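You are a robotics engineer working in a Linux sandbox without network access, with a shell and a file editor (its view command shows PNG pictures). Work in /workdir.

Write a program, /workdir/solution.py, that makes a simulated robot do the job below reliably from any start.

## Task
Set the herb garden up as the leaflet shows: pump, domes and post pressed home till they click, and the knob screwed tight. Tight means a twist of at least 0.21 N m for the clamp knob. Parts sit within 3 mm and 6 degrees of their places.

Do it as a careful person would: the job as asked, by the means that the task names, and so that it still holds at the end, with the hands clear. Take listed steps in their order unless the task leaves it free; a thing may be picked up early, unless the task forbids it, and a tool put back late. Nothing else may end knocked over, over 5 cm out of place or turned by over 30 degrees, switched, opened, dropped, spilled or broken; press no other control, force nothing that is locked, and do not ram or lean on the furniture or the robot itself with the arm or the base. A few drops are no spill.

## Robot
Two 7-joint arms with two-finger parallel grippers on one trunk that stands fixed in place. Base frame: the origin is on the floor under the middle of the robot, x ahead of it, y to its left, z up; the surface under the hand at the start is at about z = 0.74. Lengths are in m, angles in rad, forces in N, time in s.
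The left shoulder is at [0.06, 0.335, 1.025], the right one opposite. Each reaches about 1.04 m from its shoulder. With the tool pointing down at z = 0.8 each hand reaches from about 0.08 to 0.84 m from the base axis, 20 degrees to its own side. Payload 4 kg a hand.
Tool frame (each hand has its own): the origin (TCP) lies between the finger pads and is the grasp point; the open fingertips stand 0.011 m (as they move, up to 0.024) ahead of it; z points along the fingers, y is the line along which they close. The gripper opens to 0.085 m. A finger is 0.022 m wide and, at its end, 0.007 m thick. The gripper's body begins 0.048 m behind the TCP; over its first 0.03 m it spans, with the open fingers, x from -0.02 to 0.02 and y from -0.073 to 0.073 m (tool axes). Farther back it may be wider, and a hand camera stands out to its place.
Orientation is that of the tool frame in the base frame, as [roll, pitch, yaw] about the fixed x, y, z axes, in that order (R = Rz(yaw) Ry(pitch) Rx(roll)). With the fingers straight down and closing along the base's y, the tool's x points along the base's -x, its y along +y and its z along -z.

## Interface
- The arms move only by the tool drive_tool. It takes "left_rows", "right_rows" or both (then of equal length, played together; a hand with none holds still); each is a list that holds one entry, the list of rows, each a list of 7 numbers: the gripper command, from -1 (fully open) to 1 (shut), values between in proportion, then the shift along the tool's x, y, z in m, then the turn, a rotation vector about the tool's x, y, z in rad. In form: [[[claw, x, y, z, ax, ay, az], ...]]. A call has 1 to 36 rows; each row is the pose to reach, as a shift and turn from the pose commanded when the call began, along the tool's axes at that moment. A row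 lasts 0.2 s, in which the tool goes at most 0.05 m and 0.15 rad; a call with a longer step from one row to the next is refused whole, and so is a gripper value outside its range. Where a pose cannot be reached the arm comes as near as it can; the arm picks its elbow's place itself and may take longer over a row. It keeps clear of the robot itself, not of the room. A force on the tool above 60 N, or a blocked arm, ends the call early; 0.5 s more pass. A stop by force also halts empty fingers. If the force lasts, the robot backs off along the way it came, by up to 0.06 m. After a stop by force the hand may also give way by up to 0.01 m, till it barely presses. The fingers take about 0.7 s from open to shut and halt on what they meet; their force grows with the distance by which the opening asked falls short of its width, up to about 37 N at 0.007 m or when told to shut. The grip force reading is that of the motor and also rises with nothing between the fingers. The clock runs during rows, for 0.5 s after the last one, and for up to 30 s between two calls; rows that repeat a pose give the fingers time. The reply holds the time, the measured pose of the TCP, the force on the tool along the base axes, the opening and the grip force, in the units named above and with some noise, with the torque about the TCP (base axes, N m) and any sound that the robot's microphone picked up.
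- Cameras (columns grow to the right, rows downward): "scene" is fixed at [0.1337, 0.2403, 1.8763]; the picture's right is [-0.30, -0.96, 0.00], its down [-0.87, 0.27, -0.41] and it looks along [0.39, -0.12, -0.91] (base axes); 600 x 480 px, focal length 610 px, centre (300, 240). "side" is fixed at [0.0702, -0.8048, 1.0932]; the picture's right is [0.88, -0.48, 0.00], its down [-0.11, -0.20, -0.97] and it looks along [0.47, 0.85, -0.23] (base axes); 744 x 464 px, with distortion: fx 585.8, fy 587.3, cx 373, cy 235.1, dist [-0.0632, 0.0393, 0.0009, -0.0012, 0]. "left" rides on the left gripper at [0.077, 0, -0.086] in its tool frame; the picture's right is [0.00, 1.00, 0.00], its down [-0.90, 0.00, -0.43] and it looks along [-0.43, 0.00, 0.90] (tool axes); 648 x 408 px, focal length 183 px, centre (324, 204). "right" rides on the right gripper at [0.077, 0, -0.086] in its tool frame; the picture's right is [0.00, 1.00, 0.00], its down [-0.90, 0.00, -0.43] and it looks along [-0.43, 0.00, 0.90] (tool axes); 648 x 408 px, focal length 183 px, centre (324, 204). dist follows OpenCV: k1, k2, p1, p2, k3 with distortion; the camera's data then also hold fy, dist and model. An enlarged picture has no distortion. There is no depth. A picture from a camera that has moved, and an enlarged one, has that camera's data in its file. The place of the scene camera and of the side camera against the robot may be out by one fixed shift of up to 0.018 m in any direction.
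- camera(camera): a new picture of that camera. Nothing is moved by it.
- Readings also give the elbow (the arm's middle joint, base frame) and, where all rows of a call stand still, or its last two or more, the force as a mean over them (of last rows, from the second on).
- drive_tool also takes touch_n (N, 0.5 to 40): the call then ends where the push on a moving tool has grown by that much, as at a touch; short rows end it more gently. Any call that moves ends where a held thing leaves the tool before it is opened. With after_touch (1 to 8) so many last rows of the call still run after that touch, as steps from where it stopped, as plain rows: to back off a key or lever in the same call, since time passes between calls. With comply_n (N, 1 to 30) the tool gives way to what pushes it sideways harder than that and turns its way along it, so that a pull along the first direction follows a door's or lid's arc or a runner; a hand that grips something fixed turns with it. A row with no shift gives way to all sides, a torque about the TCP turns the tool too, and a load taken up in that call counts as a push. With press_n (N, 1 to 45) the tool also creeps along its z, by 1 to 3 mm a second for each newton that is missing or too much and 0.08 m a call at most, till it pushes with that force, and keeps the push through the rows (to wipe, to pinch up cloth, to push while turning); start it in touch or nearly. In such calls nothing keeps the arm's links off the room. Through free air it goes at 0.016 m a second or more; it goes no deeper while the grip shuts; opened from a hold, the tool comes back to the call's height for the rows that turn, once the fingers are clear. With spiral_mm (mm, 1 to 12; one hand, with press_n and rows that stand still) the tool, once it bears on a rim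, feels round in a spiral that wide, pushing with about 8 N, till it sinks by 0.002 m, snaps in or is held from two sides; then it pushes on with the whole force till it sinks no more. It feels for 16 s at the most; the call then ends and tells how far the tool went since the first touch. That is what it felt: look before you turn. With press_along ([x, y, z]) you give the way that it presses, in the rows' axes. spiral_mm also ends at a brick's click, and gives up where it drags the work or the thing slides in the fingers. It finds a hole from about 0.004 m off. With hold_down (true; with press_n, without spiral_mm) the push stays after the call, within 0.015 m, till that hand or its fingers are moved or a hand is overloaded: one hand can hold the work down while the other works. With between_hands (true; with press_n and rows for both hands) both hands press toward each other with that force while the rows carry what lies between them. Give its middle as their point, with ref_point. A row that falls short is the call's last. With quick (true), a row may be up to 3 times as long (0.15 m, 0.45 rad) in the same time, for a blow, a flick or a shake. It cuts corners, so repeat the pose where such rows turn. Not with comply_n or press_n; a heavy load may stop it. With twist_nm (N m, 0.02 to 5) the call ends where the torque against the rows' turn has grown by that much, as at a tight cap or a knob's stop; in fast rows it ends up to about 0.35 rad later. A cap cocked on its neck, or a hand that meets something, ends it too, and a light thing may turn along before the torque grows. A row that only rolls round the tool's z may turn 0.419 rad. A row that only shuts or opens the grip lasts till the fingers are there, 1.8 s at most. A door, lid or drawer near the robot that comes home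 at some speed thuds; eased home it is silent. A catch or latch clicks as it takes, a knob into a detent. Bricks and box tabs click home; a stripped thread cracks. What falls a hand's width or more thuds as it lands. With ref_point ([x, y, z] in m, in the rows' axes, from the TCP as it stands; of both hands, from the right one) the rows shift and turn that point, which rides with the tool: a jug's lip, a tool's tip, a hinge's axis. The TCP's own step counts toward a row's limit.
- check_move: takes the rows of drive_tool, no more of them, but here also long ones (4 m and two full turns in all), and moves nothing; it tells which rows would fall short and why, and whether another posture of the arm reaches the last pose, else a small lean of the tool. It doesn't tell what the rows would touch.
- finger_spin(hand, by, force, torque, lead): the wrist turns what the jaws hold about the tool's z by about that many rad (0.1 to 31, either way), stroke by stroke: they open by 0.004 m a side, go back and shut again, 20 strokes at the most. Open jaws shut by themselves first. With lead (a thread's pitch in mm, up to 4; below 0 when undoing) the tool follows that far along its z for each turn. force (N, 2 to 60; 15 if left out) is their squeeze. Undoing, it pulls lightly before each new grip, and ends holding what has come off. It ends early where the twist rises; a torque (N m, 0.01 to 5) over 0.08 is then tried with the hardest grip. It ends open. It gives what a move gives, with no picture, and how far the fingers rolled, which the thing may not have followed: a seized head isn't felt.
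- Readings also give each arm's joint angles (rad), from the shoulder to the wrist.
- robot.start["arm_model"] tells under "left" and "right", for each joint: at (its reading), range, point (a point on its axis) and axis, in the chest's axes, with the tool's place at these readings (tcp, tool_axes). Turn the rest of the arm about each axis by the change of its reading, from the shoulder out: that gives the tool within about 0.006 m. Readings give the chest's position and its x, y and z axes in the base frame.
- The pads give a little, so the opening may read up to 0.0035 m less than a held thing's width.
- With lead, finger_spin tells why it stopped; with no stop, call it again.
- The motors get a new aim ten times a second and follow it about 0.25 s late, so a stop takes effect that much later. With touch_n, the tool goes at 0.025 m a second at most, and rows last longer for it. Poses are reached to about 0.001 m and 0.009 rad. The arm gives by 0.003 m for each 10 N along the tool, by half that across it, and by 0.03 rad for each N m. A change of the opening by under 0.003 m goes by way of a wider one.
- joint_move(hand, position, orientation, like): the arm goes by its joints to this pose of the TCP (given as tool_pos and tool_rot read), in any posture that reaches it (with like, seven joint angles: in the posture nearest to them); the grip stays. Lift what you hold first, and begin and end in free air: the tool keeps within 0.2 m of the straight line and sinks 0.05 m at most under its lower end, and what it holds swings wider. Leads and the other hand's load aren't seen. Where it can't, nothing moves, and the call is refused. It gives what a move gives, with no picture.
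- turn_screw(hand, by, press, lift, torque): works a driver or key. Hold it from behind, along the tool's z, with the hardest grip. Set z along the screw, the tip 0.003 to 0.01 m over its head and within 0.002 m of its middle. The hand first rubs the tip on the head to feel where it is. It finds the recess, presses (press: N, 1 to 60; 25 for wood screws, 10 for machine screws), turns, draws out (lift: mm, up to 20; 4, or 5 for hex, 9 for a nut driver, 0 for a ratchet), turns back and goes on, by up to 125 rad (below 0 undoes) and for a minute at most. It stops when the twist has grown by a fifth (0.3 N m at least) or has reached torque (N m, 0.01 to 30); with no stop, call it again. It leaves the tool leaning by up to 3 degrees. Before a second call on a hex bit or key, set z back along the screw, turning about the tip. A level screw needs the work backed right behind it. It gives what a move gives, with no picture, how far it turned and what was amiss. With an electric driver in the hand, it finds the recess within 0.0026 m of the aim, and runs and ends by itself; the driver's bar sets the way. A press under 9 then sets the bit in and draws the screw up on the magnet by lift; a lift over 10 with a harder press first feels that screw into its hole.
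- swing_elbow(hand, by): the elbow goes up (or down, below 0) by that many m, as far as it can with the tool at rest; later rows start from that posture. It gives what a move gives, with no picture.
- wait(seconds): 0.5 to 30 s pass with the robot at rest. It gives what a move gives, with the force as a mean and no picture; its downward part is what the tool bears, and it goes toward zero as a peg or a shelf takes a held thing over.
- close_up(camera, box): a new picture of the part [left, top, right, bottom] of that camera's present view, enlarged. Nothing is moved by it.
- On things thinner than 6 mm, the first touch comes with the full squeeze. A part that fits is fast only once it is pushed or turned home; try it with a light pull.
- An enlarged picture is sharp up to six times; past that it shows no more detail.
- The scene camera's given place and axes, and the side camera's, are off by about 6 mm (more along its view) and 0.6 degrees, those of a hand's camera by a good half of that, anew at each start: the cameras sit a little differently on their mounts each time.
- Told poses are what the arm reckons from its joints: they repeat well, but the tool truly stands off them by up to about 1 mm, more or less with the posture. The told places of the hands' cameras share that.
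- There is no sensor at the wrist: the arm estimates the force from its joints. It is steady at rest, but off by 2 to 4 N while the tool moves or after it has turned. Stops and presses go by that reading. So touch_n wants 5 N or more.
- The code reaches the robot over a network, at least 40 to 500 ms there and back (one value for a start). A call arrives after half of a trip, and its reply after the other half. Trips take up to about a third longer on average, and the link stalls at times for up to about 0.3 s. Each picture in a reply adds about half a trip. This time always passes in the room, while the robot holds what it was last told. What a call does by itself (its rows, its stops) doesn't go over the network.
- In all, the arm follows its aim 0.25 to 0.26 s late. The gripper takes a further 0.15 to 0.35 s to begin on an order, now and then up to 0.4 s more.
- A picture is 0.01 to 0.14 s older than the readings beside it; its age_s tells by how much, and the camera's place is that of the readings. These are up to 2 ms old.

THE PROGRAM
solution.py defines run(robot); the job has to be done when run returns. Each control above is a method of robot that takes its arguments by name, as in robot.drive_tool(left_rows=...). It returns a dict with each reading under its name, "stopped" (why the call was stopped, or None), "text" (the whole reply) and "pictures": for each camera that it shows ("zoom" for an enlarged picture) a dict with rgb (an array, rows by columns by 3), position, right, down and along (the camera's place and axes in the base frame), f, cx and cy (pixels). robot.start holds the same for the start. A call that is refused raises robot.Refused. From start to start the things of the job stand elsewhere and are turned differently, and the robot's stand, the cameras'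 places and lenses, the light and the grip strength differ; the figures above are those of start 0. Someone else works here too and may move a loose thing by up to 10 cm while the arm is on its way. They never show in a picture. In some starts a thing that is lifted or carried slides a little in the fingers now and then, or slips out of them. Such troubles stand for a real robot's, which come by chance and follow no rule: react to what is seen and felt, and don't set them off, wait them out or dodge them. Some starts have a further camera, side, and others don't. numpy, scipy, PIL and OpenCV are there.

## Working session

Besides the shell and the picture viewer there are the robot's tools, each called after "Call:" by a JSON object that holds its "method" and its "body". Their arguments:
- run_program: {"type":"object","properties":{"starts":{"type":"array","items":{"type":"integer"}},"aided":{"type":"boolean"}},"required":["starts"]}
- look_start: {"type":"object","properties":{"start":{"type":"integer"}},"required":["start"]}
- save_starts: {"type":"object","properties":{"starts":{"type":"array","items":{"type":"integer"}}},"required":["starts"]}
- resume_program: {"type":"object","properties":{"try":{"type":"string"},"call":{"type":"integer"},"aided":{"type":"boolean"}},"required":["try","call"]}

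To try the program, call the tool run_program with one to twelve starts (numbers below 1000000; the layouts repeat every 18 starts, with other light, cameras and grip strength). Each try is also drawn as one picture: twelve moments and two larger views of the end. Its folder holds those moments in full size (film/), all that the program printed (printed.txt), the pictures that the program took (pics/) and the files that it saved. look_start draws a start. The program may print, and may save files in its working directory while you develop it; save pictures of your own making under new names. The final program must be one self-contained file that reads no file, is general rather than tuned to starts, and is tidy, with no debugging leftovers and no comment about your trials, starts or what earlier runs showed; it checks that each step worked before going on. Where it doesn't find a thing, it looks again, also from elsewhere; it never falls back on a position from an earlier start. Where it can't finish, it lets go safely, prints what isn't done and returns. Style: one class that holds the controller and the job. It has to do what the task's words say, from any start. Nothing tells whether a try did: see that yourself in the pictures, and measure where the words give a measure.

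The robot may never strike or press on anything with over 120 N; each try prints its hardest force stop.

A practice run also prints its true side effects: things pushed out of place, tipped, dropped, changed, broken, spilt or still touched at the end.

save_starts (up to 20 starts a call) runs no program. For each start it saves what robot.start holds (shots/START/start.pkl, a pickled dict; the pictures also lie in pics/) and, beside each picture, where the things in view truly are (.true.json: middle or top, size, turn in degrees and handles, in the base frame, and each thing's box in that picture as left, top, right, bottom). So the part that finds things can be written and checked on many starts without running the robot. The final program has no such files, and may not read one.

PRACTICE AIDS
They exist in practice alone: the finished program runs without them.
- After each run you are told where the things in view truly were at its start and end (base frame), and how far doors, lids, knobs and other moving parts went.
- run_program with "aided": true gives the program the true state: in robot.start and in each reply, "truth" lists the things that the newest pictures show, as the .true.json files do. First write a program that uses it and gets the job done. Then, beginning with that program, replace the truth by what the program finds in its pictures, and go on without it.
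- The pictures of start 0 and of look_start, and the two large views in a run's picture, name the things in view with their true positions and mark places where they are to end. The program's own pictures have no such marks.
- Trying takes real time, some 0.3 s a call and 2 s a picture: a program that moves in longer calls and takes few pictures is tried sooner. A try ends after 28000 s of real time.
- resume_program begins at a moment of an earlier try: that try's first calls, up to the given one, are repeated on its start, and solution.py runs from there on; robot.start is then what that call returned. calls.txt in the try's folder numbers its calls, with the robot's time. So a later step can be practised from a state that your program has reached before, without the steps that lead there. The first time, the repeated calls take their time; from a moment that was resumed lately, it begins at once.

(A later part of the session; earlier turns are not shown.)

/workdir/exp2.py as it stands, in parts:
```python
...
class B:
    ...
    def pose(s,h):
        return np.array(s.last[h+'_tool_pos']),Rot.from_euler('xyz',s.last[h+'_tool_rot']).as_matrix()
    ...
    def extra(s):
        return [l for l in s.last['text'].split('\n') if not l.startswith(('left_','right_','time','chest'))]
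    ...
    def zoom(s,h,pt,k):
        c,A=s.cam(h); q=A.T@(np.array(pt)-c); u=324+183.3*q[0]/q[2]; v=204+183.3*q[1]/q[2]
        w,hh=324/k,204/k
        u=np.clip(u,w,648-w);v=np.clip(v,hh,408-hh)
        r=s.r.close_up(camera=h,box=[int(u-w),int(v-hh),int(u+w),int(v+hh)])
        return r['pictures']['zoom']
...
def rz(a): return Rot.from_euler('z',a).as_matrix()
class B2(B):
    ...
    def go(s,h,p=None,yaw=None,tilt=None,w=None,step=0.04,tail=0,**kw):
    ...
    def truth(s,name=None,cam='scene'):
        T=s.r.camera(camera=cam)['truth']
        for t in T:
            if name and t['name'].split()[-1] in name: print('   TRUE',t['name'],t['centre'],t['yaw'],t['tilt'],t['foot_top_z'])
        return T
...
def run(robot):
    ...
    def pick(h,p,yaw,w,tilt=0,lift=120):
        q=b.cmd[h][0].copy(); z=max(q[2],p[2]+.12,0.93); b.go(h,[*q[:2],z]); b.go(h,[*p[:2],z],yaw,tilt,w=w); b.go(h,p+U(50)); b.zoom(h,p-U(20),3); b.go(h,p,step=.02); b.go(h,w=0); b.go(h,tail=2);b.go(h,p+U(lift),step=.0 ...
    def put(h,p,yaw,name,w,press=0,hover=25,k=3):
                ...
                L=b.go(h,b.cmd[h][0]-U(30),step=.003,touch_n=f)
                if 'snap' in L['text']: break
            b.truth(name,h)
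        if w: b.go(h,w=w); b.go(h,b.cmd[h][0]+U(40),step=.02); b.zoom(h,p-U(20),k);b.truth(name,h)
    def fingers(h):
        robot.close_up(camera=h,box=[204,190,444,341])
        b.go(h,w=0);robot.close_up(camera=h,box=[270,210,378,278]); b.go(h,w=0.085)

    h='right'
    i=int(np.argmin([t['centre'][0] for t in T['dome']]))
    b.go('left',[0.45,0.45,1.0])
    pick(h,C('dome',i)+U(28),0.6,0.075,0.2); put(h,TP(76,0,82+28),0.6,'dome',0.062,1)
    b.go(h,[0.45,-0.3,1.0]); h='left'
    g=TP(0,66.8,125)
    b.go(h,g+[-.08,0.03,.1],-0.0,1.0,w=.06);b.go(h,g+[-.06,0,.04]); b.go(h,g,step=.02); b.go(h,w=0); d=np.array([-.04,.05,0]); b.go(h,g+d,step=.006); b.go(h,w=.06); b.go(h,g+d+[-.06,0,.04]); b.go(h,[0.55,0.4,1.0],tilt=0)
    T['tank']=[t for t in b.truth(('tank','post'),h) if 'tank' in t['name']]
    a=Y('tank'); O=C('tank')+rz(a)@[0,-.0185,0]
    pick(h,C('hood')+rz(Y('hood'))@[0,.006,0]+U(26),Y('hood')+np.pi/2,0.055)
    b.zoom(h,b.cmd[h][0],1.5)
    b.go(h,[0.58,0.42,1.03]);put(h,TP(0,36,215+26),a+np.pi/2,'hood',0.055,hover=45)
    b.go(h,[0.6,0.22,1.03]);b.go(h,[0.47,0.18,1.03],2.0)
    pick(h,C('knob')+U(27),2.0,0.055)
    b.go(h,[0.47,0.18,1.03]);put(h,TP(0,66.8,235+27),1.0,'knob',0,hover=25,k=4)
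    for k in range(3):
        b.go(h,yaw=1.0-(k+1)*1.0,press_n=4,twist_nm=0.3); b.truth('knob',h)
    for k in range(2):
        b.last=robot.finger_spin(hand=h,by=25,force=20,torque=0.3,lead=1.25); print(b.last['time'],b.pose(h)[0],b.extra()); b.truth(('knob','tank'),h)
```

View /workdir/v/a.png

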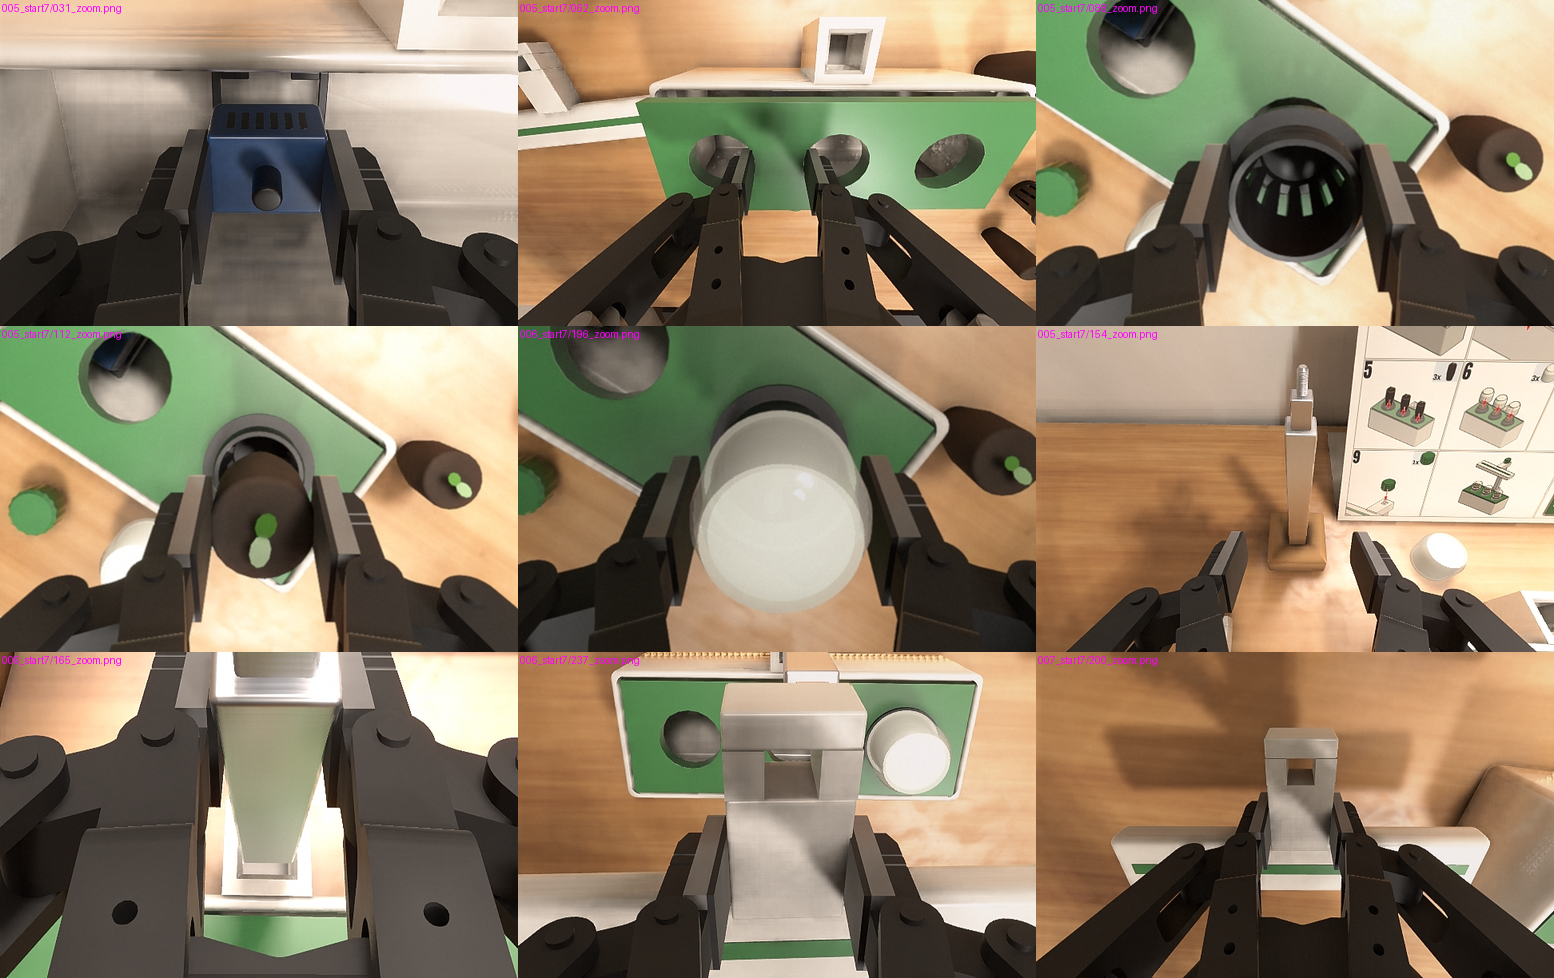

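```bash
cd /workdir; tail -1 runs/007_start7/calls.txt; python3 - <<'E'
s=open('exp2.py').read()
i=s.index("    h='right'\n    i=int(np.argmin")
s=s[:i]+'''
    h='left'
    pick(h,C('hood')+rz(Y('hood'))@[0,.004,0]+U(24.5),Y('hood')+np.pi/2,0.055)
    b.go(h,[0.58,0.42,1.03]);b.truth('hood',h);put(h,TP(0,34,215+24.5),a+np.pi/2,'hood',0.055,hover=45)
    b.go(h,[0.6,0.22,1.03]);b.go(h,[0.47,0.18,1.03],2.6)
    pick(h,C('knob')+U(27),2.6,0.055)
    b.go(h,[0.47,0.18,1.03]);put(h,TP(0,66.8,235+27),1.0,'knob',0,hover=25,k=4)
    for k in range(3):
        b.go(h,yaw=1.0-(k+1)*1.0,press_n=4,twist_nm=0.3); b.truth('knob',h)
    for k in range(2):
        b.last=robot.finger_spin(hand=h,by=25,force=20,torque=0.3,lead=1.25); print(b.last['time'],b.pose(h)[0],b.extra()); b.truth(('knob','tank'),h)
'''
open('solution.py','w').write(s)
E
```

```text
194 333.8 s camera
```

Call:
{"method": "resume_program", "body": {"try": "007_start7", "call": 194, "aided": true}}

```text
start 7: the program ran to its end; ended at 528 s after 52 calls; force stops 0; side effects: none; picture: runs/008_start7/film.png
truly, at the start (base frame, m): herb garden tank middle [0.637, 0.171, 0.78], turned -90.0 degrees; planting deck middle [0.428, 0.459, 0.746], turned 33.0 degrees; net basket middle [0.758, -0.057, 0.765], turned 88.0 degrees; basil seed plug middle [0.424, -0.115, 0.769], turned -60.0 degrees; net basket middle [0.576, -0.347, 0.765], turned -176.0 degrees; basil seed plug middle [0.666, 0.003, 0.769], turned 78.0 degrees; net basket middle [0.509, -0.117, 0.765], turned 64.0 degrees; basil seed plug middle [0.598, -0.17, 0.769], turned -169.0 degrees; grow light hood middle [0.637, 0.442, 0.75], turned -83.0 degrees; water pump middle [0.419, 0.162, 0.755], turned -23.0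 degrees; grow dome middle [0.758, 0.2, 0.76], turned 117.0 degrees; grow dome middle [0.511, 0.112, 0.76], turned 49.0 degrees; grow dome middle [0.795, -0.179, 0.76], turned -77.0 degrees; lamp post middle [0.776, 0.365, 0.847], turned -90.0 degrees; clamp knob middle [0.501, 0.188, 0.75], turned -139.0 degrees; packing block middle [0.776, 0.365, 0.757], turned -90.0 degrees
truly, at the end (base frame, m): herb garden tank middle [0.618, 0.204, 0.78], turned -89.0 degrees; planting deck middle [0.6, 0.203, 0.814], turned 91.0 degrees; net basket middle [0.758, -0.057, 0.765], turned 88.0 degrees; basil seed plug middle [0.424, -0.115, 0.769], turned -60.0 degrees; net basket middle [0.576, -0.347, 0.765], turned -176.0 degrees; basil seed plug middle [0.666, 0.003, 0.769], turned 78.0 degrees; net basket middle [0.602, 0.128, 0.809], turned 80.0 degrees; basil seed plug middle [0.6, 0.129, 0.817], turned -160.0 degrees; grow light hood middle [0.63, 0.204, 0.964], turned -88.0 degrees; grow dome middle [0.758, 0.2, 0.76], turned 117.0 degrees; grow dome middle [0.511, 0.112, 0.76], turned 49.0 degrees; grow dome middle [0.745, -0.211, 0.76], turned -75.0 degrees; lamp post middle [0.666, 0.204, 0.887], turned -88.0 degrees; clamp knob middle [0.666, 0.204, 0.986], turned -99.0 degrees; herb garden leaflet middle [0.909, 0.1, 0.873], turned -90.0 degrees; packing block middle [0.776, 0.365, 0.757], turned -90.0 degrees
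```

```bash
cd /workdir; grep -v "0.74, 0.7[5-9]" runs/008*/log.txt | sed -E 's/ +/ /g; s/\] \[[-0-9. ]*\] F/] F/; s/the force on the tool changed.*got/TOUCH/' | awk '/^--/{n=0;on=1;k=$2} {n++} on&&(n==1||(n>3&&(n<12||k=="knob")))' | cut -c1-420; tail -16 runs/008*/calls.txt | tr '\n' ';'
```

```text
-- hood
t353.1 l [0.6334 0.204 1.0237] e [-0.1 -0.3 -0.8] F [0.0, -1.9, -2.6] M [0.22, -0.2, 0.39] w 0.032 35.4 []
 TRUE grow light hood [0.629, 0.204, 1.009] -89.0 0 [0.999, 1.019]
t358.4 l [0.6337 0.2041 0.9799] e [ 0.2 -0.2 6.4] F [-0.5, -0.7, 1.8] M [0.09, 0.04, -0.11] w 0.032 35.5 ["stopped in row 17 (left hand): TOUCH"]
t359.8 l [0.6337 0.2042 0.9799] e [0. 0.1 0. ] F [-0.3, -0.9, 1.5] M [0.09, 0.09, -0.16] w 0.032 35.0 []
 TRUE grow light hood [0.63, 0.204, 0.965] -89.0 0 [0.955, 0.975]
t361.6 l [0.6338 0.2042 0.9799] e [0.1 0.1 0. ] F [0.3, -0.6, 0.6] M [0.15, 0.31, -0.05] w 0.055 0.0 []
t362.9 l [0.6336 0.2045 1.0196] e [-0.1 0.4 -0.3] F [0.6, 0.6, 0.5] M [0.03, 0.23, 0.0] w 0.055 0.0 []
 TRUE grow light hood [0.63, 0.204, 0.964] -88.0 3 [0.951, 0.977]
-- knob
t389.8 l [0.6661 0.2047 1.0276] e [-0.2 -0.1 0.6] F [-0.2, -0.5, 2.1] M [0.31, 0.08, -0.12] w 0.0301 35.8 []
 TRUE clamp knob [0.666, 0.204, 1.01] 130.0 0 [1.0, 1.02]
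t393.4 l [0.6662 0.2051 1.0088] e [-0.1 0.3 12.8] F [-0.1, 0.7, -0.4] M [-0.05, -0.05, 0.22] w 0.0301 35.7 ["stopped in row 10 (left hand): TOUCH"]
t394.8 l [0.6665 0.2047 1.0088] e [ 0.3 -0.4 0. ] F [-0.9, 2.8, -2.3] M [-0.22, -0.21, 0.08] w 0.0301 35.8 []
 TRUE clamp knob [0.666, 0.204, 0.991] 130.0 0 [0.981, 1.001]
t398.5 l [0.6665 0.2044 1.0086] e [ 0.3 -0.7 -0.2] F [-0.5, 3.3, 3.0] M [-0.45, -0.21, 0.03] w 0.0294 35.8 []
 TRUE clamp knob [0.666, 0.204, 0.991] 73.0 0 [0.981, 1.001]
t402.5 l [0.6664 0.2039 1.0083] e [-0.1 -0.5 -0.3] F [-0.9, -0.2, 4.9] M [-0.05, 0.02, -0.01] w 0.0294 35.5 []
 TRUE clamp knob [0.666, 0.204, 0.991] 16.0 0 [0.981, 1.001]
t406.1 l [0.6659 0.2037 1.0082] e [-0.5 -0.2 -0.1] F [-3.0, -1.8, 4.9] M [0.32, -0.42, -0.17] w 0.0294 35.7 []
 TRUE clamp knob [0.666, 0.205, 0.991] -41.0 0 [0.981, 1.001]
467.7 [0.6659 0.2044 1.0071] ['fingers rolled: 13.614', 'strokes: 5']
 TRUE herb garden tank [0.618, 0.204, 0.78] -89.0 0 [0.74, 0.82]
 TRUE clamp knob [0.666, 0.204, 0.988] -99.0 0 [0.978, 0.999]
527.9 [0.6662 0.2045 1.0058] ['fingers rolled: 12.566', 'strokes: 5']
 TRUE herb garden tank [0.618, 0.204, 0.78] -89.0 0 [0.74, 0.82]
 TRUE clamp knob [0.666, 0.204, 0.986] -99.0 0 [0.976, 0.997]
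231 389.8 s drive_tool;232 390.1 s close_up;233 390.5 s camera;234 393.4 s drive_tool;235 394.8 s drive_tool;236 395.1 s camera;237 398.5 s drive_tool;238 398.8 s camera;239 402.5 s drive_tool;240 402.7 s camera;241 406.1 s drive_tool;242 406.4 s camera;243 467.7 s finger_spin;244 468.0 s camera;245 527.9 s finger_spin;246 528.1 s camera;
```

```bash
cd /workdir; python3 - <<'E'
s=open('exp2.py').read()
i=s.index("    h='right'\n    i=int(np.argmin")
s=s[:i]+'''
    h='left'
    for k in range(2):
        b.last=robot.finger_spin(hand=h,by=25,force=20,torque=0.3,lead=1.0); print(b.last['time'],b.pose(h)[0],b.extra(),b.last['stopped'],b.last['left_grip_width'],b.last['left_joint angles']); b.truth(('knob','tank','hood'),h)
    b=B2(robot); b.go(h,w=.045)
    b.go(h,yaw=1.0); b.zoom(h,b.cmd[h][0]-U(20),2)
    for tq in (0.15,0.25,0.35,0.45,0.6,0.8):
        print(tq); b.go(h,w=0); b.go(h,tail=2); y=b.yt[h][0]
        b.last=robot.drive_tool(left_rows=[[[1,0,0,0,0,0,0.015*k] for k in range(1,31)]],twist_nm=tq); print(b.last['left_wrist_torque'],b.last['left_tool_rot'],b.extra()); b.truth(('knob','tank'),h)
        robot.start=b.last; b=B2(robot); b.go(h,w=.045)
'''
s=s.replace("    b=B2(robot); b.go(h,w=.045)\n    b.go(h,yaw","    robot.start=b.last; b=B2(robot); b.go(h,w=.045)\n    b.go(h,yaw")
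open('solution.py','w').write(s)
E
```

```text
(no output)
```

Call:
{"method": "resume_program", "body": {"try": "008_start7", "call": 246, "aided": true}}

```text
start 7: the program ran to its end; ended at 650 s after 38 calls; force stops 0; side effects: none; picture: runs/009_start7/film.png
truly, at the start (base frame, m): herb garden tank middle [0.637, 0.171, 0.78], turned -90.0 degrees; planting deck middle [0.428, 0.459, 0.746], turned 33.0 degrees; net basket middle [0.758, -0.057, 0.765], turned 88.0 degrees; basil seed plug middle [0.424, -0.115, 0.769], turned -60.0 degrees; net basket middle [0.576, -0.347, 0.765], turned -176.0 degrees; basil seed plug middle [0.666, 0.003, 0.769], turned 78.0 degrees; net basket middle [0.509, -0.117, 0.765], turned 64.0 degrees; basil seed plug middle [0.598, -0.17, 0.769], turned -169.0 degrees; grow light hood middle [0.637, 0.442, 0.75], turned -83.0 degrees; water pump middle [0.419, 0.162, 0.755], turned -23.0 degrees; grow dome middle [0.758, 0.2, 0.76], turned 117.0 degrees; grow dome middle [0.511, 0.112, 0.76], turned 49.0 degrees; grow dome middle [0.795, -0.179, 0.76], turned -77.0 degrees; lamp post middle [0.776, 0.365, 0.847], turned -90.0 degrees; clamp knob middle [0.501, 0.188, 0.75], turned -139.0 degrees; packing block middle [0.776, 0.365, 0.757], turned -90.0 degrees
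truly, at the end (base frame, m): herb garden tank middle [0.618, 0.204, 0.78], turned -89.0 degrees; planting deck middle [0.6, 0.203, 0.814], turned 91.0 degrees; net basket middle [0.758, -0.057, 0.765], turned 88.0 degrees; basil seed plug middle [0.424, -0.115, 0.769], turned -60.0 degrees; net basket middle [0.576, -0.347, 0.765], turned -176.0 degrees; basil seed plug middle [0.666, 0.003, 0.769], turned 78.0 degrees; net basket middle [0.602, 0.129, 0.809], turned 80.0 degrees; basil seed plug middle [0.6, 0.129, 0.817], turned -160.0 degrees; grow light hood middle [0.63, 0.204, 0.965], turned -90.0 degrees; grow dome middle [0.758, 0.2, 0.76], turned 117.0 degrees; grow dome middle [0.511, 0.112, 0.76], turned 49.0 degrees; grow dome middle [0.745, -0.211, 0.76], turned -75.0 degrees; lamp post middle [0.666, 0.205, 0.887], turned -88.0 degrees; clamp knob middle [0.666, 0.205, 0.985], turned 72.0 degrees; herb garden leaflet middle [0.909, 0.1, 0.873], turned -90.0 degrees; packing block middle [0.776, 0.365, 0.757], turned -90.0 degrees
```

```bash
cd /workdir; grep -v "^t" runs/009*/log.txt | cut -c1-420
```

```text
579.4 [0.6661 0.2052 1.0131] ['fingers rolled: 8.919', 'strokes: 5', 'stopped: the twist at the wrist rose to the torque asked for'] the twist at the wrist rose to the torque asked for 0.0448 [0.105, 0.822, -0.281, 0.74, 0.202, 1.595, 1.517]
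   TRUE herb garden tank [0.618, 0.204, 0.78] -89.0 0 [0.74, 0.82]
   TRUE grow light hood [0.63, 0.204, 0.965] -90.0 0 [0.955, 0.975]
   TRUE clamp knob [0.666, 0.205, 0.985] 92.0 0 [0.975, 0.995]
592.1 [0.6661 0.2051 1.0135] ['fingers rolled: 0.035', 'strokes: 2', 'stopped: the twist at the wrist rose to the torque asked for'] the twist at the wrist rose to the torque asked for 0.0442 [0.103, 0.826, -0.29, 0.735, 0.209, 1.6, 1.564]
   TRUE herb garden tank [0.618, 0.204, 0.78] -89.0 0 [0.74, 0.82]
   TRUE grow light hood [0.63, 0.204, 0.965] -90.0 0 [0.955, 0.975]
   TRUE clamp knob [0.666, 0.205, 0.985] 88.0 0 [0.975, 0.995]
0.15
[0.05, -0.08, -0.05] [3.14, 0.0, 0.998] ["left joints allow a turn about the tool's z of: [4.538, -2.094]", 'stopped in row 2 (left hand): the torque grew by the amount asked; the commanded pose is now the measured one']
   TRUE herb garden tank [0.618, 0.204, 0.78] -89.0 0 [0.74, 0.82]
   TRUE clamp knob [0.666, 0.205, 0.985] 88.0 0 [0.975, 0.995]
0.25
[0.0, -0.03, -0.17] [3.138, 0.0, 0.99] ["left joints allow a turn about the tool's z of: [4.538, -2.094]", 'stopped in row 3 (left hand): the torque grew by the amount asked; the commanded pose is now the measured one']
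   TRUE herb garden tank [0.618, 0.204, 0.78] -89.0 0 [0.74, 0.82]
   TRUE clamp knob [0.666, 0.205, 0.985] 87.0 0 [0.975, 0.995]
0.35
[0.05, -0.01, -0.21] [3.14, 0.0, 0.989] ["left joints allow a turn about the tool's z of: [4.538, -2.094]", 'stopped in row 3 (left hand): the torque grew by the amount asked; the commanded pose is now the measured one']
   TRUE herb garden tank [0.618, 0.204, 0.78] -89.0 0 [0.74, 0.82]
   TRUE clamp knob [0.666, 0.205, 0.985] 87.0 0 [0.975, 0.995]
0.45
[-0.12, 0.08, -0.23] [3.14, 0.002, 0.899] ["left joints allow a turn about the tool's z of: [4.363, -2.269]", 'stopped in row 9 (left hand): the torque grew by the amount asked; the commanded pose is now the measured one']
   TRUE herb garden tank [0.618, 0.204, 0.78] -89.0 0 [0.74, 0.82]
   TRUE clamp knob [0.666, 0.205, 0.985] 82.0 0 [0.975, 0.995]
0.6
[-0.14, 0.0, 0.07] [3.139, 0.002, 0.878] ["left joints allow a turn about the tool's z of: [4.363, -2.269]", 'stopped in row 4 (left hand): the torque grew by the amount asked; the commanded pose is now the measured one']
   TRUE herb garden tank [0.618, 0.204, 0.78] -89.0 0 [0.74, 0.82]
   TRUE clamp knob [0.666, 0.205, 0.985] 80.0 0 [0.975, 0.995]
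0.8
[-0.07, 0.16, 0.53] [3.14, -0.002, 0.451] ["left joints allow a turn about the tool's z of: [3.84, -2.618]"]
   TRUE herb garden tank [0.618, 0.204, 0.78] -89.0 0 [0.74, 0.82]
   TRUE clamp knob [0.666, 0.205, 0.985] 72.0 0 [0.975, 0.995]
```

```bash
cd /workdir
cat base0.py - > solution.py <<'E'
import sys,json
def run(robot):
    sys.stdout=open('log.txt','w',buffering=1)
    b=B2(robot)
    for h,s in(('left',1),('right',-1)):
        robot.close_up(camera=h,box=[204,190,444,341])
        b.go(h,w=0);robot.close_up(camera=h,box=[264,203,384,279])
        b.go(h,[0.36,s*0.42,1.08],s*1.6,w=0.085)
        b.go(h,[0.22,s*0.66,1.08],s*1.1)
    T=[]
    for y in (0,240):
        for x in (0,300): T+=robot.close_up(camera='scene',box=[x,y,x+300,y+240])['truth']
    json.dump(list({str(t):t for t in T}.values()),open('truth.json','w'))
E
```

```text
(no output)
```

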